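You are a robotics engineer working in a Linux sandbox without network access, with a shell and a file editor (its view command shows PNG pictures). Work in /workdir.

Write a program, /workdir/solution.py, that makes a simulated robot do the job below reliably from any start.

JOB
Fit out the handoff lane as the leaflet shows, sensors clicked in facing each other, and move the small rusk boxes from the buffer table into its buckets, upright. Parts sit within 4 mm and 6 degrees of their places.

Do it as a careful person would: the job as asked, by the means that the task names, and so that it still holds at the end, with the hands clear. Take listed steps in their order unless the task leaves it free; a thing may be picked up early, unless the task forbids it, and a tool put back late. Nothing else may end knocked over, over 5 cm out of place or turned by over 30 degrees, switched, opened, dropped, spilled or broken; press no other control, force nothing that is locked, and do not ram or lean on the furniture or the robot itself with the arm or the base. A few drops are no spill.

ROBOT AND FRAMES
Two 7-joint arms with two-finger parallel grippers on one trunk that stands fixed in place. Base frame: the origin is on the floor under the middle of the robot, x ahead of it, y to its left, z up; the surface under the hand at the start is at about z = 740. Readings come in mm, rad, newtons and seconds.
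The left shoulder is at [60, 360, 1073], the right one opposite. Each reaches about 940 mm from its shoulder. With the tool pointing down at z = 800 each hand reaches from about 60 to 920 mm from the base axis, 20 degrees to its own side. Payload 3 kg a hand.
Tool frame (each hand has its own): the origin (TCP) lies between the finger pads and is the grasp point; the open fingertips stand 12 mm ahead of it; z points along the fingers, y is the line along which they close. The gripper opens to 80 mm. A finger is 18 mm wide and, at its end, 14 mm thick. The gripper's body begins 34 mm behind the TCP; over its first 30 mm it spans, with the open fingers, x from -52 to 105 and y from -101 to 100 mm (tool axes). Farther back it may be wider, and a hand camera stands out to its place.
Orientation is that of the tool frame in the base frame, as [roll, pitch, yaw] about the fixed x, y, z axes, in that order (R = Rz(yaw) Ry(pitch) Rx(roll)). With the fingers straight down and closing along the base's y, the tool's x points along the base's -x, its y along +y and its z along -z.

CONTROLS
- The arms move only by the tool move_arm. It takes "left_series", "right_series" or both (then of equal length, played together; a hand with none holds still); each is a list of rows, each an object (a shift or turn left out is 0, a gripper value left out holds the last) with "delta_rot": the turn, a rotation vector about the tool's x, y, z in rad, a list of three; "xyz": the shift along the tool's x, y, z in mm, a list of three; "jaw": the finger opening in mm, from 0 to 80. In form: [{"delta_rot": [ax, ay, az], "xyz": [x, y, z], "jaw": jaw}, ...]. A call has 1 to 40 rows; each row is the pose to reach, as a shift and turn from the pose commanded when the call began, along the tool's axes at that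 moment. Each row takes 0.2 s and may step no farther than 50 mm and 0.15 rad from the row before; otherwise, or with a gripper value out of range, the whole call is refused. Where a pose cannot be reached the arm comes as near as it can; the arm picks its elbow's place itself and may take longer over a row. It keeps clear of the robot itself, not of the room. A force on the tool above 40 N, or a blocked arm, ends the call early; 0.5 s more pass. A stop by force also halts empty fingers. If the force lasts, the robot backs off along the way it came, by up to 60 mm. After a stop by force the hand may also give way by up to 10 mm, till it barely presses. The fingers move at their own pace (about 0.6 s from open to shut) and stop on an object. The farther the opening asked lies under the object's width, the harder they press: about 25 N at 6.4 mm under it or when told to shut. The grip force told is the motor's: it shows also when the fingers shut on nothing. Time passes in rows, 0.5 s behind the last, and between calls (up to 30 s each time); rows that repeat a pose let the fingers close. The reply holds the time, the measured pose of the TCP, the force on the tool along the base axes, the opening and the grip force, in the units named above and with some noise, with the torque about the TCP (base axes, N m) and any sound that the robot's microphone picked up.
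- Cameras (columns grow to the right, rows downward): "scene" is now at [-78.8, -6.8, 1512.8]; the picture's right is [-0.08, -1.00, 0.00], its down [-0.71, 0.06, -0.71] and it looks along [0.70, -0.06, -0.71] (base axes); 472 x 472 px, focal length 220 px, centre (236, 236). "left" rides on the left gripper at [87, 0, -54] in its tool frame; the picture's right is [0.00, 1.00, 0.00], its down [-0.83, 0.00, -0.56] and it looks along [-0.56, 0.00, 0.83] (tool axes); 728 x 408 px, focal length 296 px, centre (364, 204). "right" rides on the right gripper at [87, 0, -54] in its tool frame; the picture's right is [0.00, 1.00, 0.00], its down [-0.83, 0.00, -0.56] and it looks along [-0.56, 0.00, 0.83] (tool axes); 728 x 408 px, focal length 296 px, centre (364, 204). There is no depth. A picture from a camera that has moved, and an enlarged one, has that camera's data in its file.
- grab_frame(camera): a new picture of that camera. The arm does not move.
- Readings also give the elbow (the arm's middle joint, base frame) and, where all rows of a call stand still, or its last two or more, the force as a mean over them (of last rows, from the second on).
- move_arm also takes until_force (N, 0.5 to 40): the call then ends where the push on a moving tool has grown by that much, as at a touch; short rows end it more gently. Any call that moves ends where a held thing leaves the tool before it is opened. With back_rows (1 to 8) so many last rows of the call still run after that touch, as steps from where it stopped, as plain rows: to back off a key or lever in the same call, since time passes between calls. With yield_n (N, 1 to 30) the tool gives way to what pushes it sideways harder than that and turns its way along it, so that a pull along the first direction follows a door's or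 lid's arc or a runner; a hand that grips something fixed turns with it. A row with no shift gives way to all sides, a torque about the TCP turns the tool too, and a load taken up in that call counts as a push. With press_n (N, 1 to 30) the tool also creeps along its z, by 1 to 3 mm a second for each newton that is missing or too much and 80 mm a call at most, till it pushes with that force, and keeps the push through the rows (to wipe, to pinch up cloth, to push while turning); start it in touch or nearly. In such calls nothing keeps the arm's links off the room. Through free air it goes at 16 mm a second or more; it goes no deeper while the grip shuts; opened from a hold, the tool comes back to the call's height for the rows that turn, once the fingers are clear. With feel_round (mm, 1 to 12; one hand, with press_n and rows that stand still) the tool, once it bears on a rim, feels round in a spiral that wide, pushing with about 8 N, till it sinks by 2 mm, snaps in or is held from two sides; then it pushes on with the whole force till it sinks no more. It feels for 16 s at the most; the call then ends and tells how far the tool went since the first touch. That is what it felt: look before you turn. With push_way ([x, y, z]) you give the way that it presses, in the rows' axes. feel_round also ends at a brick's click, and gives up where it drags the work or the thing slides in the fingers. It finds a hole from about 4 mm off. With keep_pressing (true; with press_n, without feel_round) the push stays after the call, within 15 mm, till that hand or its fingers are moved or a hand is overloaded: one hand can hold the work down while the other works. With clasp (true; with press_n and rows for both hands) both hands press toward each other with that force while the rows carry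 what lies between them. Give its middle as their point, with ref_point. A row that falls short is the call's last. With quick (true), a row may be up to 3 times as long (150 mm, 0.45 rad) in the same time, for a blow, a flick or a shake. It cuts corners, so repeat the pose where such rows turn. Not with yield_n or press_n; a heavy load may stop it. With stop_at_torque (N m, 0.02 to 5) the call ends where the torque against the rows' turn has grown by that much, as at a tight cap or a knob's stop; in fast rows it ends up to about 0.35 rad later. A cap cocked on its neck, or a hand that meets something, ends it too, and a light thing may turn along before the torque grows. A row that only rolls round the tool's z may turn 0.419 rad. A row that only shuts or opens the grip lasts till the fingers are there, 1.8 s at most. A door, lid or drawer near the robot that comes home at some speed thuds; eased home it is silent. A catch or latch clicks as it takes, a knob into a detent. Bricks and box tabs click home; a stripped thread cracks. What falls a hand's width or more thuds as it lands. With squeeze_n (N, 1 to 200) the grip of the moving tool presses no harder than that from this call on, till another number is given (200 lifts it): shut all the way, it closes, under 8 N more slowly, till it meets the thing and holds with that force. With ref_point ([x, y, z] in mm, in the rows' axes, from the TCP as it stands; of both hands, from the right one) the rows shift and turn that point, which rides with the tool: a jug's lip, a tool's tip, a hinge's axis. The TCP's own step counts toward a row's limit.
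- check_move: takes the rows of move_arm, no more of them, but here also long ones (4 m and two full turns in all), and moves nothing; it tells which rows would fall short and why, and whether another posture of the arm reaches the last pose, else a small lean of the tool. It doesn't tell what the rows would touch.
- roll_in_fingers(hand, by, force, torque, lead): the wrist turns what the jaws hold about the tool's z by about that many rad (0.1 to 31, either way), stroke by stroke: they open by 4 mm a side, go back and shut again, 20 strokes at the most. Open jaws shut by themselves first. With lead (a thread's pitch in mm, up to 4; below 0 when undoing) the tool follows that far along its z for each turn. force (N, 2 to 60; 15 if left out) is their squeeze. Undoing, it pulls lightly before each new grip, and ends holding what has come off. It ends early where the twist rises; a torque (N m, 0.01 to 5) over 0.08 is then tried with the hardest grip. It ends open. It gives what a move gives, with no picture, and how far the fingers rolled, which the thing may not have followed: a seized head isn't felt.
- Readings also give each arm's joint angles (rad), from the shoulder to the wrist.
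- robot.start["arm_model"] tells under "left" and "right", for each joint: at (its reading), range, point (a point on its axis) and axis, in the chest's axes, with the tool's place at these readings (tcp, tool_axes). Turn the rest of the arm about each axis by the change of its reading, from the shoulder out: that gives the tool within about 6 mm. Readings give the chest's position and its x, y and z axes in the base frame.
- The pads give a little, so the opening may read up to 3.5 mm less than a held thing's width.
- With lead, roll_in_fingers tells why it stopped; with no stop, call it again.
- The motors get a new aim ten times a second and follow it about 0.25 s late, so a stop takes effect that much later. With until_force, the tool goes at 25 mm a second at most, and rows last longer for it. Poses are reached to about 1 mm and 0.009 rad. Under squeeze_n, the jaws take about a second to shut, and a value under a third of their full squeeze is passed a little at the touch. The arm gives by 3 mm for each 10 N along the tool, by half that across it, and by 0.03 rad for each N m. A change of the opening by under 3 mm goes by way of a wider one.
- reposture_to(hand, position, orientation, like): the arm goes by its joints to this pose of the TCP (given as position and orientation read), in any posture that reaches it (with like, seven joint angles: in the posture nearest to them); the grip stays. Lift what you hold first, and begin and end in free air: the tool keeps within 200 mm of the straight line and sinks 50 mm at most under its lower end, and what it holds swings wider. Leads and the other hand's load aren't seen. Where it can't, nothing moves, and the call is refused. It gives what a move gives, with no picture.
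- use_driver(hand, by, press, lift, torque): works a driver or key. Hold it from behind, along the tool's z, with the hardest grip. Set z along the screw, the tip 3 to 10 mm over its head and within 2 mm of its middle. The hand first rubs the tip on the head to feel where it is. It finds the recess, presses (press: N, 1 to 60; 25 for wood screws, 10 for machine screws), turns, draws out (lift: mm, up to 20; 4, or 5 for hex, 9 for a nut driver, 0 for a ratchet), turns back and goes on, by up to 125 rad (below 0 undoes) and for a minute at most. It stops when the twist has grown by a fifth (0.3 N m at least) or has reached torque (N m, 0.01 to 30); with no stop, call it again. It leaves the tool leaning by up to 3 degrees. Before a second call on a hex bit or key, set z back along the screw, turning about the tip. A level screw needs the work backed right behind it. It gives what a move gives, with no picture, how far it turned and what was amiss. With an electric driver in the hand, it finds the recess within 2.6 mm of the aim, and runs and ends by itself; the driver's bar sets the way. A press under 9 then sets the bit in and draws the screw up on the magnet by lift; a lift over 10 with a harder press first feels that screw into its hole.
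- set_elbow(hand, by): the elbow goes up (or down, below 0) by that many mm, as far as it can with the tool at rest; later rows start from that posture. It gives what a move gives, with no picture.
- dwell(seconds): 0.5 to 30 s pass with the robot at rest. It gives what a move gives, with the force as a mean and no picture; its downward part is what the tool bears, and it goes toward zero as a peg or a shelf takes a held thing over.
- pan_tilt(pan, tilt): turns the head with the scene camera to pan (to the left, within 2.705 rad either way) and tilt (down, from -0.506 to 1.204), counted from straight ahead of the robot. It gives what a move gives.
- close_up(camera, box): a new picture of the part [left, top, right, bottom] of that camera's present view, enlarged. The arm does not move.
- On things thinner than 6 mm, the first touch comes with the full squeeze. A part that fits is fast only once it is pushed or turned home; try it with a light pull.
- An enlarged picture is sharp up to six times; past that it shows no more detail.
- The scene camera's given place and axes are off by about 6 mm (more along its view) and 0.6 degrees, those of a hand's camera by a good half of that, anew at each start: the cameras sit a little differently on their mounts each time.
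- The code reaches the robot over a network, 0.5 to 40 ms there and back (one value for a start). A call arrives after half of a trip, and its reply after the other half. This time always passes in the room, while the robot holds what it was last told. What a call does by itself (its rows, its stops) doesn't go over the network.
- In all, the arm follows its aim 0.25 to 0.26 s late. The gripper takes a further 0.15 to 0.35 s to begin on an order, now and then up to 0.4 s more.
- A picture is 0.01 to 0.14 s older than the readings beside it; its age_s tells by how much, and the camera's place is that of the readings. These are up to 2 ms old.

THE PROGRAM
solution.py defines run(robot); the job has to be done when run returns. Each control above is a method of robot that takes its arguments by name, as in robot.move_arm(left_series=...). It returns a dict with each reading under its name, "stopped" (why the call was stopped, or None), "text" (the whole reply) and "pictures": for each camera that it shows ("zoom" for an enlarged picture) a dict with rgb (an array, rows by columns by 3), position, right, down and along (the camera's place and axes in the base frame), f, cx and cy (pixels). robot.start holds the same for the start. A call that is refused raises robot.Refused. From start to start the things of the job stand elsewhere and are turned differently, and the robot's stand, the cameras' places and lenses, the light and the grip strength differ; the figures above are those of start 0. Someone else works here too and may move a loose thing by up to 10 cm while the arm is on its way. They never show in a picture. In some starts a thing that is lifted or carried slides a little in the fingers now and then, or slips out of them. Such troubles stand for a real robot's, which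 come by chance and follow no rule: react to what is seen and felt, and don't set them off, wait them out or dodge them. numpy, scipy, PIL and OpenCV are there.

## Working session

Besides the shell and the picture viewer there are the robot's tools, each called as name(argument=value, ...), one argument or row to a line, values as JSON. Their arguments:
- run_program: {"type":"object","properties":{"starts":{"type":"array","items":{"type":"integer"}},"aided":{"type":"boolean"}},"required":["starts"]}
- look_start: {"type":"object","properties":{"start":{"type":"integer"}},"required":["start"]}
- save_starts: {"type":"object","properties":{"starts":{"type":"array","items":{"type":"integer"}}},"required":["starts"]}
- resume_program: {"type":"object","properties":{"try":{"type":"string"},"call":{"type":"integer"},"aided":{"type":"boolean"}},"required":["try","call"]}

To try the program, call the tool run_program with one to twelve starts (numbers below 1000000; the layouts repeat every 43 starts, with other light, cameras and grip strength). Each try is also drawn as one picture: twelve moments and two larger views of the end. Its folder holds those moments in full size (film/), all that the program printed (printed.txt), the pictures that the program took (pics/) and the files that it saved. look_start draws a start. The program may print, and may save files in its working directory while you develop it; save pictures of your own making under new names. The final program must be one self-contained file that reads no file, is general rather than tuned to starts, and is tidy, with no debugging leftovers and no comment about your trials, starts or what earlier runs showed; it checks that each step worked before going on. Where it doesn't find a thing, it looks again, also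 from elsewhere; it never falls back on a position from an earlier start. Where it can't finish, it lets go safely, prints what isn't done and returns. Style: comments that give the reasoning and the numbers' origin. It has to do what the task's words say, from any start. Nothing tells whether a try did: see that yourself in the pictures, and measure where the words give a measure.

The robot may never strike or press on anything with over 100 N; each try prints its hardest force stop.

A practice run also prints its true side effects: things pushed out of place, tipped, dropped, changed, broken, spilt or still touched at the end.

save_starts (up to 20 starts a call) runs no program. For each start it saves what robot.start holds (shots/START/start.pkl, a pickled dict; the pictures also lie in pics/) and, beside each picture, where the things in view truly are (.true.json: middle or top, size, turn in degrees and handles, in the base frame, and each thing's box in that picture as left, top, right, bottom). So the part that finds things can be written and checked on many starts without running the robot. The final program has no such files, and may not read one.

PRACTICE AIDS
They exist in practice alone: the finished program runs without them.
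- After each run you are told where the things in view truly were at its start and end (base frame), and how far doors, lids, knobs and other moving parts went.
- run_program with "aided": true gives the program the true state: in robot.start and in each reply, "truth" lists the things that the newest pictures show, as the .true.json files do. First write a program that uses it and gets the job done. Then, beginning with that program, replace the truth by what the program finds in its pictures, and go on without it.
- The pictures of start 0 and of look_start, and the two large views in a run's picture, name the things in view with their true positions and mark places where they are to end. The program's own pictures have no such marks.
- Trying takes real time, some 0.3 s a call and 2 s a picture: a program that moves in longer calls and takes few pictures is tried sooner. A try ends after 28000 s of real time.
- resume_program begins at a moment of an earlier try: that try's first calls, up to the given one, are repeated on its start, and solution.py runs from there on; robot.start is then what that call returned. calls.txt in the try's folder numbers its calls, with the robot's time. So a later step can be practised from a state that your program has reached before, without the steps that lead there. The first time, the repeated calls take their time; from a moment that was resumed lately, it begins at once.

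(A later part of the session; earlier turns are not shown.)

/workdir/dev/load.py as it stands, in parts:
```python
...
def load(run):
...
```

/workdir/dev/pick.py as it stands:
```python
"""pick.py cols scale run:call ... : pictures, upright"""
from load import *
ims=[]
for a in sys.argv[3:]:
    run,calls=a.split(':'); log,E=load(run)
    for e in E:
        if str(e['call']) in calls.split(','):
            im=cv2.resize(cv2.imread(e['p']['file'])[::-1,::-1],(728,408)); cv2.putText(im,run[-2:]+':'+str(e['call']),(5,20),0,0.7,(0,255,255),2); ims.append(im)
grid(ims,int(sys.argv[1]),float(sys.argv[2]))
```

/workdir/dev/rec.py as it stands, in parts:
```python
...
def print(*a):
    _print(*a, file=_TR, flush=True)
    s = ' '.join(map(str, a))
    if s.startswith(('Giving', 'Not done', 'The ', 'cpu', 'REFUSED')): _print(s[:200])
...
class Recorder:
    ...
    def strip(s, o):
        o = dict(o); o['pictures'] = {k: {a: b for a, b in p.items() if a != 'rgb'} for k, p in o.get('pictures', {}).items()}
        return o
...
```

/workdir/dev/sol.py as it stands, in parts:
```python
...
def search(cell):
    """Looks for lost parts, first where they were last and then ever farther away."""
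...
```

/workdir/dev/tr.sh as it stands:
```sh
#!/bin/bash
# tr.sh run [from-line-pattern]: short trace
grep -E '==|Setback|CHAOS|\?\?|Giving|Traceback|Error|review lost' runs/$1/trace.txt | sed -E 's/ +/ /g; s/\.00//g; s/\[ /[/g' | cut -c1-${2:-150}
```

run_program(
  starts=[87,88,90,91,93,95,96,97],
)

```text
start 87: the program ran to its end; ended at 1559 s after 672 calls; force stops 6, the hardest at 44 N; side effects: none; picture: runs/021_start87/film.png
truly, at the start (base frame, mm): lane bucket middle [570.0, -132.0, 756.0], turned -84.0 degrees; lane bucket middle [426.0, 1.0, 756.0], turned -82.0 degrees; lane bucket middle [726.0, -188.0, 756.0], turned -90.0 degrees; lane bucket middle [827.0, -151.0, 756.0], turned -81.0 degrees; guide rail middle [536.0, -252.0, 750.0], turned -96.0 degrees; guide rail middle [594.0, -403.0, 750.0], turned -91.0 degrees; small rusk box middle [797.0, 397.0, 817.0], turned -87.0 degrees; small rusk box middle [543.0, 492.0, 817.0], turned -76.0 degrees; small rusk box middle [616.0, 474.0, 817.0], turned -84.0 degrees; small rusk box middle [639.0, 347.0, 817.0], turned -85.0 degrees; small rusk box middle [787.0, 495.0, 817.0], turned -87.0 degrees; small rusk box middle [706.0, 327.0, 817.0], turned -87.0 degrees; small rusk box middle [618.0, 409.0, 817.0], turned -99.0 degrees; small rusk box middle [719.0, 428.0, 817.0], turned 177.0 degrees; small rusk box middle [531.0, 421.0, 817.0], turned -82.0 degrees; small rusk box middle [698.0, 491.0, 817.0], turned -82.0 degrees
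truly, at the end (base frame, mm): lane bucket middle [548.0, 100.0, 796.0], turned -90.0 degrees; lane bucket middle [626.0, 100.0, 796.0], turned -90.0 degrees; lane bucket middle [782.0, 100.0, 796.0], turned 90.0 degrees; lane bucket middle [704.0, 100.0, 796.0], turned -90.0 degrees; guide rail middle [665.0, 187.0, 824.0], turned 90.0 degrees; guide rail middle [665.0, 13.0, 824.0], turned -90.0 degrees; small rusk box middle [788.0, 247.0, 764.0], turned -92.0 degrees; small rusk box middle [543.0, 492.0, 817.0], turned -76.0 degrees; small rusk box middle [782.0, 142.0, 828.0], turned 90.0 degrees; small rusk box middle [781.0, 59.0, 828.0], turned 90.0 degrees; small rusk box middle [782.0, 99.0, 828.0], turned -90.0 degrees; small rusk box middle [704.0, 100.0, 828.0], turned 90.0 degrees; small rusk box middle [705.0, 141.0, 828.0], turned -90.0 degrees; small rusk box middle [627.0, 59.0, 828.0], turned 90.0 degrees; small rusk box middle [625.0, 100.0, 828.0], turned -90.0 degrees; small rusk box middle [626.0, 141.0, 828.0], turned -90.0 degrees
Not done: left box of row 4, middle box of row 4
cpu 505 wall 2338

start 88: the program ran to its end; ended at 1587 s after 557 calls; force stops 0; side effects: none; picture: runs/021_start88/film.png
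truly, at the start (base frame, mm): lane bucket middle [514.0, -278.0, 756.0], turned -39.0 degrees; lane bucket middle [642.0, -296.0, 756.0], turned -84.0 degrees; lane bucket middle [738.0, -308.0, 756.0], turned -89.0 degrees; lane bucket middle [819.0, -311.0, 756.0], turned -95.0 degrees; guide rail middle [556.0, -416.0, 750.0], turned -93.0 degrees; guide rail middle [604.0, -557.0, 750.0], turned 46.0 degrees; small rusk box middle [785.0, 272.0, 817.0], turned -67.0 degrees; small rusk box middle [556.0, 338.0, 817.0], turned 124.0 degrees; small rusk box middle [635.0, 362.0, 817.0], turned 178.0 degrees; small rusk box middle [637.0, 171.0, 817.0], turned -95.0 degrees; small rusk box middle [772.0, 357.0, 817.0], turned 89.0 degrees; small rusk box middle [712.0, 191.0, 817.0], turned -137.0 degrees; small rusk box middle [632.0, 268.0, 817.0], turned 68.0 degrees; small rusk box middle [711.0, 280.0, 817.0], turned -81.0 degrees; small rusk box middle [527.0, 259.0, 817.0], turned -91.0 degrees; small rusk box middle [706.0, 342.0, 817.0], turned -87.0 degrees
truly, at the end (base frame, mm): lane bucket middle [548.0, -50.0, 796.0], turned -90.0 degrees; lane bucket middle [626.0, -50.0, 796.0], turned 90.0 degrees; lane bucket middle [782.0, -50.0, 796.0], turned 90.0 degrees; lane bucket middle [704.0, -50.0, 796.0], turned -89.0 degrees; guide rail middle [665.0, -137.0, 824.0], turned -90.0 degrees; guide rail middle [665.0, 37.0, 824.0], turned 90.0 degrees; small rusk box middle [785.0, 272.0, 817.0], turned -67.0 degrees; small rusk box middle [556.0, 338.0, 817.0], turned 124.0 degrees; small rusk box middle [635.0, 362.0, 817.0], turned 178.0 degrees; small rusk box middle [375.0, 20.0, 764.0], turned 90.0 degrees; small rusk box middle [772.0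, 357.0, 817.0], turned 89.0 degrees; small rusk box middle [712.0, 191.0, 817.0], turned -137.0 degrees; small rusk box middle [632.0, 268.0, 817.0], turned 68.0 degrees; small rusk box middle [711.0, 280.0, 817.0], turned -81.0 degrees; small rusk box middle [527.0, 259.0, 817.0], turned -91.0 degrees; small rusk box middle [706.0, 342.0, 817.0], turned -87.0 degrees
Not done: eye, reflector, right box of row 1, left box of row 1, middle box of row 1, right box of row 2, left box of row 2, middle box of row 2, right box of row 3, left box of row 3, middle box of r
cpu 571 wall 2311

start 90: the program ran to its end; ended at 2125 s after 933 calls; force stops 0; side effects: none; picture: runs/021_start90/film.png
truly, at the start (base frame, mm): lane bucket middle [483.0, -256.0, 756.0], turned 35.0 degrees; lane bucket middle [781.0, -555.0, 756.0], turned 177.0 degrees; lane bucket middle [704.0, -194.0, 756.0], turned -23.0 degrees; lane bucket middle [884.0, -256.0, 756.0], turned -68.0 degrees; guide rail middle [495.0, -366.0, 750.0], turned -98.0 degrees; guide rail middle [695.0, -430.0, 750.0], turned -89.0 degrees; small rusk box middle [819.0, 322.0, 817.0], turned 101.0 degrees; small rusk box middle [577.0, 389.0, 817.0], turned 83.0 degrees; small rusk box middle [689.0, 398.0, 817.0], turned -99.0 degrees; small rusk box middle [670.0, 223.0, 817.0], turned -95.0 degrees; small rusk box middle [833.0, 395.0, 817.0], turned -170.0 degrees; small rusk box middle [765.0, 237.0, 817.0], turned -95.0 degrees; small rusk box middle [668.0, 326.0, 817.0], turned -105.0 degrees; small rusk box middle [742.0, 305.0, 817.0], turned 32.0 degrees; small rusk box middle [581.0, 300.0, 817.0], turned -90.0 degrees; small rusk box middle [756.0, 392.0, 817.0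], turned -87.0 degrees
truly, at the end (base frame, mm): lane bucket middle [832.0, 1.0, 796.0], turned -90.0 degrees; lane bucket middle [676.0, 0.0, 796.0], turned -90.0 degrees; lane bucket middle [754.0, 1.0, 796.0], turned 90.0 degrees; lane bucket middle [598.0, 0.0, 796.0], turned -90.0 degrees; guide rail middle [715.0, -87.0, 824.0], turned -90.0 degrees; guide rail middle [715.0, 87.0, 824.0], turned -90.0 degrees; small rusk box middle [754.0, -41.0, 828.0], turned 90.0 degrees; small rusk box middle [755.0, 1.0, 828.0], turned 90.0 degrees; small rusk box middle [675.0, 42.0, 828.0], turned -90.0 degrees; small rusk box middle [833.0, -40.0, 828.0], turned -90.0 degrees; small rusk box middle [833.0, 0.0, 828.0], turned -90.0 degrees; small rusk box middle [675.0, -41.0, 828.0], turned -90.0 degrees; small rusk box middle [598.0, 0.0, 828.0], turned 90.0 degrees; small rusk box middle [755.0, 42.0, 828.0], turned 90.0 degrees; small rusk box middle [598.0, 41.0, 828.0], turned -90.0 degrees; small rusk box middle [832.0, 42.0, 828.0], turned 90.0 degrees
The lane is fitted out and filled.
cpu 537 wall 2980

start 91: the program ran to its end; ended at 1582 s after 753 calls; force stops 0; side effects: none; picture: runs/021_start91/film.png
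truly, at the start (base frame, mm): lane bucket middle [477.0, -235.0, 756.0], turned 26.0 degrees; lane bucket middle [664.0, -223.0, 756.0], turned -106.0 degrees; lane bucket middle [765.0, -229.0, 756.0], turned -92.0 degrees; lane bucket middle [871.0, -209.0, 756.0], turned -100.0 degrees; guide rail middle [596.0, -98.0, 750.0], turned -89.0 degrees; guide rail middle [706.0, -339.0, 750.0], turned 86.0 degrees; small rusk box middle [821.0, 347.0, 817.0], turned -168.0 degrees; small rusk box middle [613.0, 450.0, 817.0], turned -91.0 degrees; small rusk box middle [684.0, 430.0, 817.0], turned -42.0 degrees; small rusk box middle [686.0, 270.0, 817.0], turned -95.0 degrees; small rusk box middle [848.0, 454.0, 817.0], turned 26.0 degrees; small rusk box middle [753.0, 305.0, 817.0], turned -89.0 degrees; small rusk box middle [674.0, 356.0, 817.0], turned 75.0 degrees; small rusk box middle [758.0, 361.0, 817.0], turned -90.0 degrees; small rusk box middle [592.0, 361.0, 817.0], turned -121.0 degrees; small rusk box middle [759.0, 420.0, 817.0], turned -83.0 degrees
truly, at the end (base frame, mm): lane bucket middle [754.0, 51.0, 796.0], turned -90.0 degrees; lane bucket middle [832.0, 51.0, 796.0], turned -90.0 degrees; lane bucket middle [676.0, 50.0, 796.0], turned -90.0 degrees; lane bucket middle [598.0, 50.0, 796.0], turned -90.0 degrees; guide rail middle [715.0, -37.0, 824.0], turned -90.0 degrees; guide rail middle [715.0, 138.0, 824.0], turned -90.0 degrees; small rusk box middle [676.0, 49.0, 828.0], turned -90.0 degrees; small rusk box middle [754.0, 92.0, 828.0], turned -90.0 degrees; small rusk box middle [676.0, 91.0, 828.0], turned -90.0 degrees; small rusk box middle [833.0, 10.0, 828.0], turned 90.0 degrees; small rusk box middle [833.0,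 50.0, 828.0], turned 90.0 degrees; small rusk box middle [755.0, 50.0, 828.0], turned -90.0 degrees; small rusk box middle [676.0, 9.0, 828.0], turned 90.0 degrees; small rusk box middle [599.0, 50.0, 828.0], turned -90.0 degrees; small rusk box middle [598.0, 92.0, 828.0], turned -90.0 degrees; small rusk box middle [599.0, 9.0, 828.0], turned -90.0 degrees
The lane is fitted out and filled.
cpu 343 wall 2274

start 93: the program ran to its end; ended at 654 s after 283 calls; force stops 0; side effects: none; picture: runs/021_start93/film.png
truly, at the start (base frame, mm): lane bucket middle [549.0, -82.0, 756.0], turned 159.0 degrees; lane bucket middle [716.0, -134.0, 756.0], turned -112.0 degrees; lane bucket middle [822.0, -112.0, 756.0], turned 97.0 degrees; lane bucket middle [910.0, -137.0, 756.0], turned -92.0 degrees; guide rail middle [666.0, -276.0, 750.0], turned -98.0 degrees; guide rail middle [734.0, -337.0, 750.0], turned -90.0 degrees; small rusk box middle [866.0, 399.0, 817.0], turned -2.0 degrees; small rusk box middle [658.0, 482.0, 817.0], turned -20.0 degrees; small rusk box middle [724.0, 494.0, 817.0], turned -89.0 degrees; small rusk box middle [730.0, 342.0, 817.0], turned 42.0 degrees; small rusk box middle [890.0, 488.0, 817.0], turned -93.0 degrees; small rusk box middle [824.0, 330.0, 817.0], turned -93.0 degrees; small rusk box middle [725.0, 411.0, 817.0], turned -90.0 degrees; small rusk box middle [801.0, 445.0, 817.0], turned -82.0 degrees; small rusk box middle [646.0, 410.0, 817.0], turned -112.0 degrees; small rusk box middle [799.0, 522.0, 817.0], turned -29.0 degrees
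truly, at the end (base frame, mm): lane bucket middle [882.0, 100.0, 796.0], turned 90.0 degrees; lane bucket middle [804.0, 100.0, 796.0], turned -90.0 degrees; lane bucket middle [726.0, 100.0, 796.0], turned 90.0 degrees; lane bucket middle [648.0, 100.0, 796.0], turned -90.0 degrees; guide rail middle [764.0, 187.0, 824.0], turned 90.0 degrees; guide rail middle [734.0, -337.0, 750.0], turned -90.0 degrees; small rusk box middle [866.0, 399.0, 817.0], turned -2.0 degrees; small rusk box middle [658.0, 482.0, 817.0], turned -20.0 degrees; small rusk box middle [724.0, 494.0, 817.0], turned -89.0 degrees; small rusk box middle [730.0, 342.0, 817.0], turned 42.0 degrees; small rusk box middle [890.0, 488.0, 817.0], turned -93.0 degrees; small rusk box middle [824.0, 330.0, 817.0], turned -93.0 degrees; small rusk box middle [725.0, 411.0, 817.0], turned -90.0 degrees; small rusk box middle [801.0, 445.0, 817.0], turned -82.0 degrees; small rusk box middle [646.0, 410.0, 817.0], turned -112.0 degrees; small rusk box middle [799.0, 522.0, 817.0], turned -29.0 degrees
Not done: right rail, eye, reflector, right box of row 1, left box of row 1, middle box of row 1, right box of row 2, left box of row 2, middle box of row 2, right box of row 3, left box of row 3, mid
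cpu 167 wall 993

start 95: the program ran to its end; ended at 7212 s after 2375 calls; force stops 0; side effects: none; picture: runs/021_start95/film.png
truly, at the start (base frame, mm): lane bucket middle [488.0, -281.0, 756.0], turned 127.0 degrees; lane bucket middle [637.0, -225.0, 756.0], turned -93.0 degrees; lane bucket middle [725.0, -254.0, 756.0], turned -90.0 degrees; lane bucket middle [814.0, -235.0, 756.0], turned -104.0 degrees; guide rail middle [527.0, -511.0, 750.0], turned 82.0 degrees; guide rail middle [567.0, -448.0, 750.0], turned -92.0 degrees; small rusk box middle [776.0, 320.0, 817.0], turned -96.0 degrees; small rusk box middle [557.0, 413.0, 817.0], turned 3.0 degrees; small rusk box middle [637.0, 378.0, 817.0], turned -93.0 degrees; small rusk box middle [637.0, 243.0, 817.0], turned -86.0 degrees; small rusk box middle [802.0, 401.0, 817.0], turned -94.0 degrees; small rusk box middle [713.0, 221.0, 817.0], turned -136.0 degrees; small rusk box middle [633.0, 306.0, 817.0], turned -87.0 degrees; small rusk box middle [698.0, 322.0, 817.0], turned -90.0 degrees; small rusk box middle [538.0, 314.0, 817.0], turned -79.0 degrees; small rusk box middle [722.0, 386.0, 817.0], turned -100.0 degrees
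truly, at the end (base frame, mm): lane bucket middle [626.0, 0.0, 796.0], turned -90.0 degrees; lane bucket middle [782.0, 0.0, 796.0], turned 90.0 degrees; lane bucket middle [704.0, 0.0, 796.0], turned -90.0 degrees; lane bucket middle [548.0, 0.0, 796.0], turned 90.0 degrees; guide rail middle [375.0, 70.0, 750.0], turned -45.0 degrees; guide rail middle [665.0, -87.0, 824.0], turned -90.0 degrees; small rusk box middle [712.0, 220.0, 817.0], turned -40.0 degrees; small rusk box middle [704.0, 42.0, 828.0], turned 90.0 degrees; small rusk box middle [782.0, -41.0, 828.0], turned -90.0 degrees; small rusk box middle [549.0, -41.0, 828.0], turned -90.0 degrees; small rusk box middle [782.0, 0.0, 828.0], turned -90.0 degrees; small rusk box middle [704.0, 1.0, 828.0], turned 90.0 degrees; small rusk box middle [633.0, 306.0, 817.0], turned -87.0 degrees; small rusk box middle [626.0, -41.0, 828.0], turned -90.0 degrees; small rusk box middle [625.0, 0.0, 828.0], turned -89.0 degrees; small rusk box middle [782.0, 42.0, 828.0], turned 90.0 degrees
Not done: bucket 2, bucket 3, left rail, left box of row 4, middle box of row 4
cpu 3379 wall 9128

start 96: the program ran to its end; ended at 765 s after 314 calls; force stops 0; side effects: none; picture: runs/021_start96/film.png
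truly, at the start (base frame, mm): lane bucket middle [548.0, -309.0, 756.0], turned -161.0 degrees; lane bucket middle [689.0, -322.0, 756.0], turned 96.0 degrees; lane bucket middle [786.0, -296.0, 756.0], turned -87.0 degrees; lane bucket middle [874.0, -309.0, 756.0], turned -94.0 degrees; guide rail middle [639.0, -429.0, 750.0], turned -87.0 degrees; guide rail middle [712.0, -496.0, 750.0], turned -91.0 degrees; small rusk box middle [848.0, 237.0, 817.0], turned -96.0 degrees; small rusk box middle [600.0, 339.0, 817.0], turned -45.0 degrees; small rusk box middle [679.0, 351.0, 817.0], turned 122.0 degrees; small rusk box middle [664.0, 198.0, 817.0], turned -132.0 degrees; small rusk box middle [844.0, 312.0, 817.0], turned -94.0 degrees; small rusk box middle [754.0, 180.0, 817.0], turned -69.0 degrees; small rusk box middle [673.0, 274.0, 817.0], turned -93.0 degrees; small rusk box middle [770.0, 276.0, 817.0], turned -95.0 degrees; small rusk box middle [578.0, 253.0, 817.0], turned 18.0 degrees; small rusk box middle [760.0, 337.0, 817.0], turned -91.0 degrees
truly, at the end (base frame, mm): lane bucket middle [754.0, -50.0, 796.0], turned 90.0 degrees; lane bucket middle [676.0, -50.0, 796.0], turned 89.0 degrees; lane bucket middle [832.0, -50.0, 796.0], turned -90.0 degrees; lane bucket middle [892.0, -310.0, 768.0], turned -94.0 degrees; guide rail middle [639.0, -429.0, 750.0], turned -87.0 degrees; guide rail middle [712.0, -496.0, 750.0], turned -91.0 degrees; small rusk box middle [848.0, 237.0, 817.0], turned -96.0 degrees; small rusk box middle [600.0, 339.0, 817.0], turned -45.0 degrees; small rusk box middle [679.0, 351.0, 817.0], turned 122.0 degrees; small rusk box middle [664.0, 198.0, 817.0], turned -132.0 degrees; small rusk box middle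 [844.0, 312.0, 817.0], turned -94.0 degrees; small rusk box middle [754.0, 180.0, 817.0], turned -69.0 degrees; small rusk box middle [673.0, 274.0, 817.0], turned -93.0 degrees; small rusk box middle [770.0, 276.0, 817.0], turned -95.0 degrees; small rusk box middle [578.0, 253.0, 817.0], turned 18.0 degrees; small rusk box middle [760.0, 337.0, 817.0], turned -91.0 degrees
Not done: bucket 4, left rail, right rail, eye, reflector, right box of row 1, left box of row 1, middle box of row 1, right box of row 2, left box of row 2, middle box of row 2, right box of row 3, l
cpu 309 wall 1239

start 97: the program ran to its end; ended at 973 s after 375 calls; force stops 0; side effects: none; picture: runs/021_start97/film.png
truly, at the start (base frame, mm): lane bucket middle [438.0, -260.0, 756.0], turned -97.0 degrees; lane bucket middle [597.0, -357.0, 756.0], turned 52.0 degrees; lane bucket middle [706.0, -426.0, 756.0], turned 90.0 degrees; lane bucket middle [805.0, -363.0, 756.0], turned -83.0 degrees; guide rail middle [433.0, -481.0, 750.0], turned -96.0 degrees; guide rail middle [616.0, -625.0, 750.0], turned -124.0 degrees; small rusk box middle [799.0, 207.0, 817.0], turned -81.0 degrees; small rusk box middle [555.0, 289.0, 817.0], turned -98.0 degrees; small rusk box middle [627.0, 278.0, 817.0], turned -87.0 degrees; small rusk box middle [622.0, 120.0, 817.0], turned -95.0 degrees; small rusk box middle [785.0, 282.0, 817.0], turned -94.0 degrees; small rusk box middle [691.0, 144.0, 817.0], turned -98.0 degrees; small rusk box middle [616.0, 202.0, 817.0], turned -164.0 degrees; small rusk box middle [726.0, 204.0, 817.0], turned -88.0 degrees; small rusk box middle [535.0, 206.0, 817.0], turned -85.0 degrees; small rusk box middle [698.0, 309.0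, 817.0], turned 11.0 degrees
truly, at the end (base frame, mm): lane bucket middle [375.0, 120.0, 805.0], turned -134.0 degrees; lane bucket middle [782.0, -100.0, 796.0], turned -90.0 degrees; lane bucket middle [704.0, -100.0, 796.0], turned -90.0 degrees; lane bucket middle [626.0, -100.0, 796.0], turned -90.0 degrees; guide rail middle [433.0, -481.0, 750.0], turned -96.0 degrees; guide rail middle [616.0, -625.0, 750.0], turned -124.0 degrees; small rusk box middle [799.0, 207.0, 817.0], turned -81.0 degrees; small rusk box middle [555.0, 289.0, 817.0], turned -98.0 degrees; small rusk box middle [627.0, 278.0, 817.0], turned -87.0 degrees; small rusk box middle [622.0, 120.0, 817.0], turned -95.0 degrees; small rusk box middle [785.0, 282.0, 817.0], turned -94.0 degrees; small rusk box middle [691.0, 144.0, 817.0], turned -98.0 degrees; small rusk box middle [616.0, 202.0, 817.0], turned -164.0 degrees; small rusk box middle [726.0, 204.0, 817.0], turned -88.0 degrees; small rusk box middle [535.0, 206.0, 817.0], turned -85.0 degrees; small rusk box middle [698.0, 309.0, 817.0], turned 11.0 degrees
Not done: bucket 4, left rail, right rail, eye, reflector, right box of row 1, left box of row 1, middle box of row 1, right box of row 2, left box of row 2, middle box of row 2, right box of row 3, l
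cpu 362 wall 1472
```

```bash
cd /workdir; for s in 87 88 93 95 96 97; do echo "== $s: drops $(grep -c CHAOS runs/021_start$s/trace.txt) searches $(grep -c '?? search' runs/021_start$s/trace.txt)"; grep -E 'Setback|No spare|not parked|Error' runs/021_start$s/trace.txt | cut -c1-130 | grep -v "slipped out" | sort | uniq -c; done
```

```text
== 87: drops 6 searches 12
      1 Setback: a part is not where it was
      3 Setback: no grip takes the blue box to its place
      2 Setback: no room for the fingers at the blue box
      2 Setback: the left arm fell short (None)
      1 Setback: the left arm fell short (stopped in row 3 (left hand): the force on the tool passed its limit at 40 N (the readings are f
      1 Setback: the left arm fell short (stopped in row 3 (left hand): the force on the tool passed its limit at 43 N (the readings are f
      1 Setback: the left arm fell short (stopped in row 3 (left hand): the force on the tool passed its limit at 44 N (the readings are f
      2 Setback: the left arm fell short (stopped in row 4 (left hand): the force on the tool passed its limit at 40 N (the readings are f
      1 Setback: the left arm fell short (stopped in row 4 (left hand): the force on the tool passed its limit at 43 N (the readings are f
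== 88: drops 6 searches 15
      1 Setback: a part is not where it was
      6 Setback: no grip takes the eye to its place
      1 Setback: the fingers met something near the bucket
== 93: drops 1 searches 6
      6 Setback: a part is not where it was
== 95: drops 8 searches 125
      6 Setback: a part is not where it was
      4 Setback: no grip takes the bucket to its place
      1 Setback: the fingers did not close on the rail
      1 Setback: the rail does not come up
      3 Setback: the right arm fell short (None)
== 96: drops 3 searches 10
      1 Setback: a part is not where it was
      6 Setback: no grip takes the bucket to its place
== 97: drops 3 searches 11
      6 Setback: no free way for the left hand
      3 Setback: no grip takes the bucket to its place
      1 Setback: the fingers did not close on the bucket
```

```bash
cd /workdir && for s in 93 96 97; do echo "== $s"; dev/tr.sh 021_start$s 125 | grep -v "?? search" | awk '!seen[substr($0,index($0,"]"))]++' | tail -9; done
```

```text
== 93
[187] == left rail right rail from [-99 -377 740] to [0 87 814] cost 5.9 w 16 lean 22 [-50 0 23]
[205] == right rail right rail from [-32 -437 740] to [0 -87 814] cost 3.3 w 16 lean 0 [20 0 23]
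 [207] review lost eye [72 -518 775]
 [225] ?? eye at [71 -518 775] up [0 -0 1]
[225] == right rail right rail from [-32 -437 739] to [0 -87 814] cost 3.3 w 16 lean 0 [20 0 23]
 [227] review lost eye [71 -518 775]
 [242] ?? eye at [71 -518 776] up [0 -0 1]
 [244] review lost eye [71 -518 776]
 [259] ?? eye at [72 -518 775] up [0 -0 1]
== 96
 [180] ?? bucket at [-84 -260 756] up [0 -0 1]
[180] == bucket 1 right bucket from [74 -251 739] to [117 0 780] cost 5.3 w 4 lean 15 [0 -63 30]
[199] == bucket 2 right bucket from [-84 -260 740] to [39 0 780] cost 1.8 w 4 lean 8 [27 -5 27]
[218] == bucket 3 right bucket from [45 -153 740] to [-39 0 780] cost 2.8 w 4 lean 7 [27 -5 27]
Setback: no grip takes the bucket to its place
 [252] ?? bucket at [177 -260 768] up [1 -0.07 0]
 [267] ?? bucket at [178 -260 768] up [1 -0.06 0]
 [282] ?? bucket at [178 -260 768] up [1 -0.06 0.01]
 [297] ?? bucket at [178 -261 768] up [1 -0.07 0]
== 97
 [283] ?? bucket at [60 -179 757] up [0.02 0 1]
[283] == bucket 2 right bucket from [60 -179 740] to [39 0 780] cost 1.6 w 4 lean 8 [-27 0 27]
[301] == bucket 3 right bucket from [141 -263 739] to [-39 0 780] cost 1.8 w 4 lean 8 [-27 5 27]
[311] CHAOS drop bucket [105 -251 1005]
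 [332] ?? bucket at [124 -244 756] up [-0 0 1]
[332] == bucket 3 right bucket from [124 -244 740] to [-39 0 780] cost 2.3 w 4 lean 15 [27 -5 27]
[350] == bucket 4 left bucket from [-236 -90 773] to [-278 232 805] cost 18.6 w 57 lean 37 [0 25 6]
[368] == bucket 4 left bucket from [-279 232 805] to [-117 0 780] cost 9.4 w 4 lean 60 [-27 5 30]
Setback: no free way for the left hand
```

```bash
cd /workdir && for s in 87 88; do echo "== $s"; dev/tr.sh 021_start$s 125 | grep -v "?? search" | awk '!seen[substr($0,index($0,"]"))]++' | tail -14; done; echo == 95;  dev/tr.sh 021_start95 125 | grep -v "?? search" | grep -v LOST | grep -n "" | sed -n '48,80p'
```

```text
== 87
[629] == left box of row 4 left blue box from [109 147 741] to [-117 42 791] cost 7.2 w 48 lean 22 [0 17 75]
Setback: the left arm fell short (stopped in row 3 (left hand): the force on the tool passed its limit at 40 N (the readings 
Setback: no room for the fingers at the blue box
[635] == left box of row 4 left blue box from [112 145 741] to [-290 70 740] cost 13.8 w 48 lean 52 [0 23 61]
Setback: the left arm fell short (stopped in row 4 (left hand): the force on the tool passed its limit at 40 N (the readings 
Setback: the left arm fell short (stopped in row 3 (left hand): the force on the tool passed its limit at 44 N (the readings 
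 [642] review lost blue box [112 145 778]
Setback: a part is not where it was
Setback: the left arm fell short (None)
 [662] ?? blue box at [109 148 777] up [-0.01 0 1]
[662] == left box of row 4 left blue box from [110 147 739] to [-117 42 791] cost 8.4 w 48 lean 30 [0 17 75]
[667] == left box of row 4 left blue box from [113 146 739] to [-290 70 740] cost 14.1 w 48 lean 53 [0 23 61]
Setback: the left arm fell short (stopped in row 4 (left hand): the force on the tool passed its limit at 43 N (the readings 
Setback: the left arm fell short (stopped in row 3 (left hand): the force on the tool passed its limit at 43 N (the readings 
== 88
[377] CHAOS drop eye [-83 60 912]
Setback: the eye has slipped out
 [398] ?? eye at [-47 16 801] up [0.06 -1 -0]
[398] == eye left yellow box from [-28 221 779] to aside cost 0.0 w 40 lean 8 [0 0 56]
[406] CHAOS drop yellow box [-103 177 926]
 [425] ?? yellow box at [-199 111 765] up [-0.27 -0.96 -0.01]
[425] == eye right yellow box from [-189 147 765] to aside cost 3.7 w 75 lean 0 [0 0 38]
 [454] ?? yellow box at [-290 71 764] up [1 -0 -0]
[454] == eye right blue box from [-121 240 780] to aside cost 0.0 w 40 lean 0 [0 0 61]
 [484] ?? blue box at [-290 220 778] up [-0 -0 1]
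Setback: no grip takes the eye to its place
 [499] ?? eye at [-47 15 802] up [0.05 -1 0]
 [513] ?? eye at [-47 16 801] up [0.05 -1 0]
 [556] ?? eye at [-47 16 801] up [0.06 -1 0]
== 95
48:Setback: the blue box has slipped out
49: [647] ?? blue box at [231 297 778] up [-0 -0 -1]
50:[647] == middle box of row 3 left blue box from [-127 314 780] to [-39 0 791] cost 3.2 w 48 lean 0 [0 0 75]
51:[654] CHAOS drop blue box [-42 10 956]
52:Setback: the blue box has slipped out
53: [671] ?? blue box at [-44 -11 884] up [-0 -0.91 0.42]
54:[671] == middle box of row 3 right blue box from [-44 23 868] to [-39 0 791] cost 5.3 w 48 lean 43 [0 0 78]
55:[690] == right box of row 4 left yellow box from [-44 159 755] to [-317 97 760] cost 19.0 w 48 lean 37 [0 -23 19]
56:[711] == right box of row 4 right yellow box from [-316 95 760] to [-290 70 740] cost 8.3 w 48 lean 38 [0 -10 38]
57:Setback: the yellow box has slipped out
58: [738] ?? yellow box at [-289 68 760] up [0.62 -0.78 -0]
59:[738] == right box of row 4 right yellow box from [-312 97 760] to [-290 70 740] cost 10.1 w 48 lean 38 [0 10 38]
60:Setback: the yellow box has slipped out
61: [763] ?? yellow box at [-269 50 761] up [0.71 -0.70 0]
62:[763] == right box of row 4 right yellow box from [-295 77 760] to [-290 70 740] cost 10.9 w 48 lean 37 [0 -14 38]
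63:[781] == right box of row 4 right yellow box from [-290 70 740] to [-117 -42 791] cost 0.6 w 40 lean 8 [0 0 65]
64:[798] == left box of row 4 left blue box from [231 297 815] to [-290 70 815] cost 16.6 w 40 lean 15 [10 0 19]
65:[807] CHAOS drop blue box [51 217 1034]
66:Setback: the blue box has slipped out
67: [820] review lost rail [0 87 824]
68: [828] ?? blue box at [47 220 818] up [0 -0 -1]
69:[828] == left rail right rail from [-41 80 848] to [-290 70 760] cost 17.0 w 16 lean 6 [111 0 0]
70:Setback: the fingers did not close on the rail
71: [852] ?? rail at [-43 80 838] up [-0.10 -0.02 -0.99]
72:[852] == left rail right rail from [-42 80 848] to [-290 70 760] cost 18.1 w 16 lean 21 [50 0 -3]
73: [854] review lost rail [-43 80 838]
74:Setback: a part is not where it was
75: [864] review lost bucket [39 0 796]
76: [882] ?? rail at [-64 79 840] up [0.10 -0 0.99]
77: [903] review lost rail [-64 78 840]
78: [907] ?? bucket at [-164 6 806] up [0.96 -0 0.28]
79: [929] review lost bucket [-165 3 806]
80: [943] ?? bucket at [-174 -3 803] up [-0.91 -0 -0.42]
```

```bash
cd /workdir && grep -E "\[20[5-9]\]|\[22[0-7]\]" runs/021_start93/trace.txt | sed -E 's/ +/ /g' | cut -c1-130; python dev/pick.py 3 0.6 021_start93:207,222,225 021_start96:249,252 021_start97:368
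```

```text
 [205] fit rail ev 0.87 [-0.02 0.08 -0.04] [-0.01 2.23 2.46]
[205] == right rail right rail from [ -32.00 -437.00 740.00] to [ 0.00 -87.00 814.00] cost 3.3 w 16 lean 0 [ 20.00 0.00 23.00]
 [207] fit rail ev 0.83 [-0.80 0.12 -0.18] [ 0.00 -0.75 1.16]
 [207] fit eye ev 0.34 [-0.75 0.09 0.01] [ 0.02 -0.74 15.53]
 [207] fit reflector ev 0.77 [-0.85 -0.32 0.17] [ -0.19 -0.27 -16.09]
 [207] review lost eye [ 72.00 -518.00 775.00]
[207] ?? search 72 -518 ['eye']
 [225] examined eye [ 71.00 -518.00 775.00] [ 0.00 -0.00 1.00]
 [225] ?? eye at [ 71.00 -518.00 775.00] up [ 0.00 -0.00 1.00]
[225] == right rail right rail from [ -32.00 -437.00 739.00] to [ 0.00 -87.00 814.00] cost 3.3 w 16 lean 0 [ 20.00 0.00 23.00]
 [227] fit rail ev 0.82 [-0.47 0.16 -0.21] [-0.00 -1.02 0.78]
 [227] fit eye ev 0.33 [ 0.03 0.18 0.06] [ 0.12 -0.15 -13.96]
 [227] fit reflector ev 0.74 [-0.24 0.14 0.04] [ -0.18 -0.20 -12.20]
 [227] review lost eye [ 71.00 -518.00 775.00]
[227] ?? search 71 -518 ['eye']
```

View /tmp/m1.png

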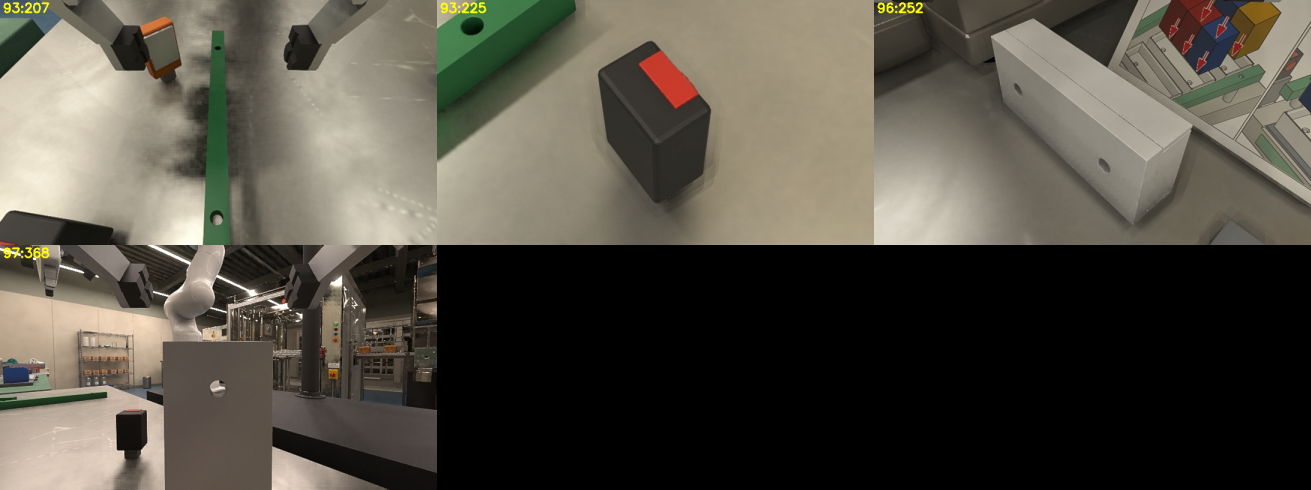

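```bash
cd /workdir && awk '/^\[6(0[0-9]|1[0-9]|2[0-9]|3[0-9]|4[0-2])\]|^ +\[6(2[5-9]|3[0-9]|4[0-2])\]/' runs/021_start87/trace.txt | sed -E 's/ +/ /g; s/\[ /[/g' | cut -c1-200 | tail -16; python - <<'EOF'
import pickle,numpy as np
L=pickle.load(open('/workdir/runs/021_start87/log.pkl','rb'))
for c in range(628,641):
    n,kw,o=L[c]
    if 'left_position' in o: print(c,n,len(kw.get('left_series',[])),o['left_position'],o['left_orientation'],'F',o['left_contact_force'],'M',o['left_moment'],'elb',o['left_elbow'],o['left_joint angles'])
print(L[631][2]['stopped'] or L[630][2]['stopped'] or L[632][2]['stopped'])
EOF
echo; awk '/^\[690\]/,/^\[711\]/' runs/021_start95/trace.txt | sed -E 's/ +/ /g; s/\[ /[/g' | cut -c1-170
```

```text
[633] == left box of row 4 left blue box from [109.00 147.00 741.00] to [-117.00 42.00 791.00] cost 7.2 w 48 lean 22 [0.00 17.00 75.00]
 [634] {} err [1.45 1.99 1.18] F [-0.30 3.30 -0.30] jaw 80.0 ['stops so far: 1, the hardest at 40 N'] 
 [635] fit blue box ev 0.39 [3.23 -2.48 -0.05] [0.18 0.26 14.35]
[635] == left box of row 4 left blue box from [112.00 145.00 741.00] to [-290.00 70.00 740.00] cost 13.8 w 48 lean 52 [0.00 23.00 61.00]
 [636] {} err [-0.00 -0.90 0.33] F [1.20 0.50 0.10] jaw 80.1 ['stops so far: 1, the hardest at 40 N'] 
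 [637] {} err [0.62 -1.05 0.43] F [0.50 -0.40 0.10] jaw 80.1 ['stops so far: 1, the hardest at 40 N'] 
 [638] {} err [4.42 3.05 129.63] F [-0.10 2.00 1.40] jaw 80.1 ['stops so far: 2, the hardest at 40 N', 'stopped in row 4 (left hand): the force on the tool passed its limit at 40 N (the readings are f
[638] == left box of row 4 left blue box from [112.00 145.00 741.00] to [-290.00 70.00 740.00] cost 13.8 w 48 lean 52 [0.00 23.00 61.00]
 [639] {} err [3.92 7.55 110.03] F [-0.40 2.00 -4.30] jaw 80.1 ['stops so far: 3, the hardest at 44 N', 'stopped in row 3 (left hand): the force on the tool passed its limit at 44 N (the readings are 
[639] == left box of row 4 left blue box from [112.00 145.00 741.00] to [-290.00 70.00 740.00] cost 13.8 w 48 lean 52 [0.00 23.00 61.00]
 [640] {} err [7.12 7.55 65.33] F [-0.60 0.70 -0.60] jaw 80.1 ['stops so far: 4, the hardest at 44 N', 'stopped in row 4 (left hand): the force on the tool passed its limit at 40 N (the readings are f
[640] == left box of row 4 left blue box from [112.00 145.00 741.00] to [-290.00 70.00 740.00] cost 13.8 w 48 lean 52 [0.00 23.00 61.00]
 [641] {} err [2.02 7.25 5.83] F [-0.70 9.90 9.70] jaw 80.0 ['stops so far: 4, the hardest at 44 N'] 
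 [642] fit blue box ev 0.35 [0.45 3.55 -0.03] [-0.74 -0.03 38.28]
 [642] review lost blue box [112.00 145.00 778.00]
[642] ?? search 112 145 ['blue box']
628 move_arm 13 [732.7, 235.0, 904.1] [-3.136, 0.051, -2.845] F [-0.5, -0.1, -0.4] M [0.0, 0.01, 0.0] elb [295.3, 316.6, 1293.8] [0.182, 0.574, 0.007, 1.703, -0.031, 0.817, 0.503]
630 move_arm 7 [545.6, 234.1, 905.9] [-3.134, 0.052, -2.846] F [-0.5, 0.7, -0.3] M [0.06, 0.01, -0.02] elb [173.0, 333.6, 1378.8] [0.232, 0.113, 0.024, 2.424, -0.047, 0.557, 0.59]
631 move_arm 15 [543.4, 264.6, 902.9] [3.133, -0.384, -1.597] F [0.2, 0.1, -0.1] M [0.0, -0.02, 0.03] elb [179.0, 349.0, 1375.0] [0.134, 0.126, -0.016, 2.405, 0.634, 0.686, 1.15]
632 move_arm 8 [774.3, 267.2, 902.5] [3.131, -0.394, -1.597] F [-4.8, 4.3, 0.5] M [-0.06, -0.11, 0.19] elb [331.7, 341.5, 1256.5] [0.086, 0.726, -0.049, 1.452, 0.504, 1.026, 1.312]
633 move_arm 4 [776.3, 266.9, 887.6] [-3.126, -0.401, -1.596] F [-5.3, 0.7, -1.1] M [-0.03, 0.04, 0.04] elb [331.6, 339.2, 1251.6] [0.082, 0.74, -0.04, 1.475, 0.527, 0.967, 1.29]
634 move_arm 4 [776.7, 266.4, 871.9] [3.14, -0.391, -1.599] F [-0.3, 3.3, -0.3] M [-0.03, -0.01, 0.21] elb [339.8, 340.6, 1241.2] [0.084, 0.777, -0.042, 1.449, 0.515, 0.974, 1.292]
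636 move_arm 6 [776.7, 265.5, 1045.0] [3.138, -0.389, -1.604] F [1.2, 0.5, 0.1] M [0.03, -0.01, 0.0] elb [301.8, 347.8, 1287.1] [0.087, 0.586, -0.068, 1.323, 0.449, 1.271, 1.422]
637 move_arm 7 [778.9, 266.9, 1045.1] [3.128, -0.915, -1.579] F [0.5, -0.4, 0.1] M [-0.03, -0.01, -0.01] elb [317.6, 389.4, 1271.1] [-0.141, 0.656, 0.086, 1.325, 0.876, 1.384, 1.21]
638 move_arm 8 [782.7, 271.0, 1014.3] [-3.056, -0.923, -1.651] F [-0.1, 2.0, 1.4] M [0.02, -0.08, 0.07] elb [317.5, 390.8, 1267.7] [-0.15, 0.672, 0.096, 1.379, 0.909, 1.304, 1.107]
639 move_arm 7 [782.2, 275.5, 994.7] [-3.04, -0.925, -1.658] F [-0.4, 2.0, -4.3] M [-0.32, -0.05, 0.01] elb [322.2, 391.3, 1265.5] [-0.157, 0.688, 0.099, 1.4, 0.92, 1.278, 1.068]
640 move_arm 7 [785.4, 275.5, 950.0] [-3.055, -0.929, -1.649] F [-0.6, 0.7, -0.6] M [-0.01, 0.04, 0.02] elb [334.2, 395.6, 1247.6] [-0.157, 0.766, 0.103, 1.379, 0.923, 1.248, 1.028]
None

[690] == right box of row 4 left yellow box from [-44.00 159.00 755.00] to [-317.00 97.00 760.00] cost 19.0 w 48 lean 37 [0.00 -23.00 19.00]
 [692] ELBOW raise_elbow left [0.35 -0.59 -0.64 2.56 -0.38 1.11 -0.02] -> [0.01 -0.50 -0.33 2.57 -0.18 1.05 -0.19] moved [-0.00 -0.10 -0.20] 
 [694] fit yellow box ev 0.86 [-0.31 0.16 -0.02] [0.70 0.01 -3.21]
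 [696] {'until_force': 5.0} err [-1.07 -0.06 1.68] F [-1.10 -1.10 0.50] jaw 54.2 
 [697] {'squeeze_n': 18.0} err [0.10 0.10 -0.10] F [0.10 -0.50 0.00] jaw 46.8 
 [698] {'until_force': 15.0} err [0.90 0.40 -1.30] F [0.20 1.50 -0.50] jaw 46.8 z 773.3
 [703] fit hand yellow box ev 0.81 [-0.29 0.50 -0.15] [3.18 25.48 3.76]
 [703] fit hand yellow box ev 0.77 [-0.25 0.46 -0.15] [2.66 22.72 4.13]
 [705] trim 1 [0.43 -0.40 -0.32] [0.75 -3.15 -0.25]
 [706] {'until_force': 10.0} err [0.40 -0.80 1.78] F [-0.20 0.70 2.50] jaw 46.8 z 760.8
 [708] {'until_force': 15.0} err [0.51 0.41 -0.20] F [-0.70 -0.50 0.10] jaw 70.8 
 [711] fit yellow box ev 0.94 [0.61 -1.21 0.14] [2.06 -1.59 8.15]
[711] == right box of row 4 right yellow box from [-316.00 95.00 760.00] to [-290.00 70.00 740.00] cost 8.3 w 48 lean 38 [0.00 -10.00 38.00]
```

```bash
cd /workdir && python - <<'EOF'
import glob,re,numpy as np,collections
out=collections.defaultdict(list)
for f in sorted(glob.glob('runs/01[789]_*/trace.txt')+glob.glob('runs/021_*/trace.txt')):
    T=[re.sub(r' +',' ',l).replace('[ ','[') for l in open(f)]
    for i,l in enumerate(T):
        m=re.search(r'\[(\d+)\] review lost (.*) \[(.*)\]',l)
        if not m: continue
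        call,kind,at=m.group(1),m.group(2),np.array(m.group(3).split(),float)
        ev=[float(x) for k in T[max(0,i-12):i] for x in re.findall(r'\[%s\] fit %s ev (\S+)'%(call,kind),k)]
        d=None
        for k in T[i:i+150]:
            q=re.search(r'\?\? %s at \[(.*?)\]'%kind,k)
            if q: d=np.linalg.norm(np.array(q.group(1).split(),float)-at); break
        out['same' if d is not None and d<4 else 'moved'].append('%s:%s %s'%(f[14:16].strip('/'),kind.split()[-1][:4],min(ev) if ev else 'multi'))
for k,v in out.items(): print(k,dict(collections.Counter(v)))
EOF
python dev/pick.py 3 0.6 021_start95:694,703,813,817
```

```text
moved {'44:eye multi': 2, '44:buck multi': 1, '45:rail multi': 1, '54:eye multi': 1, '86:buck 0.11': 1, '87:box 0.35': 1, '88:eye multi': 2, '88:buck 0.36': 1, '91:buck 0.09': 1, '93:buck 0.07': 1, '93:eye 0.32': 1, '95:rail multi': 4, '95:rail 0.33': 1, '95:buck multi': 15, '95:buck 0.77': 1, '95:buck 0.25': 1, '95:buck 0.26': 1, '95:rail 0.3': 1, '95:buck 0.33': 1, '95:buck 0.23': 2, '96:buck 0.17': 1, '96:buck multi': 1}
same {'50:refl 0.37': 1, '50:refl 0.33': 1, '93:eye 0.34': 1, '93:eye 0.33': 1, '93:eye 0.32': 2, '95:buck 0.26': 1, '95:rail multi': 3}
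```

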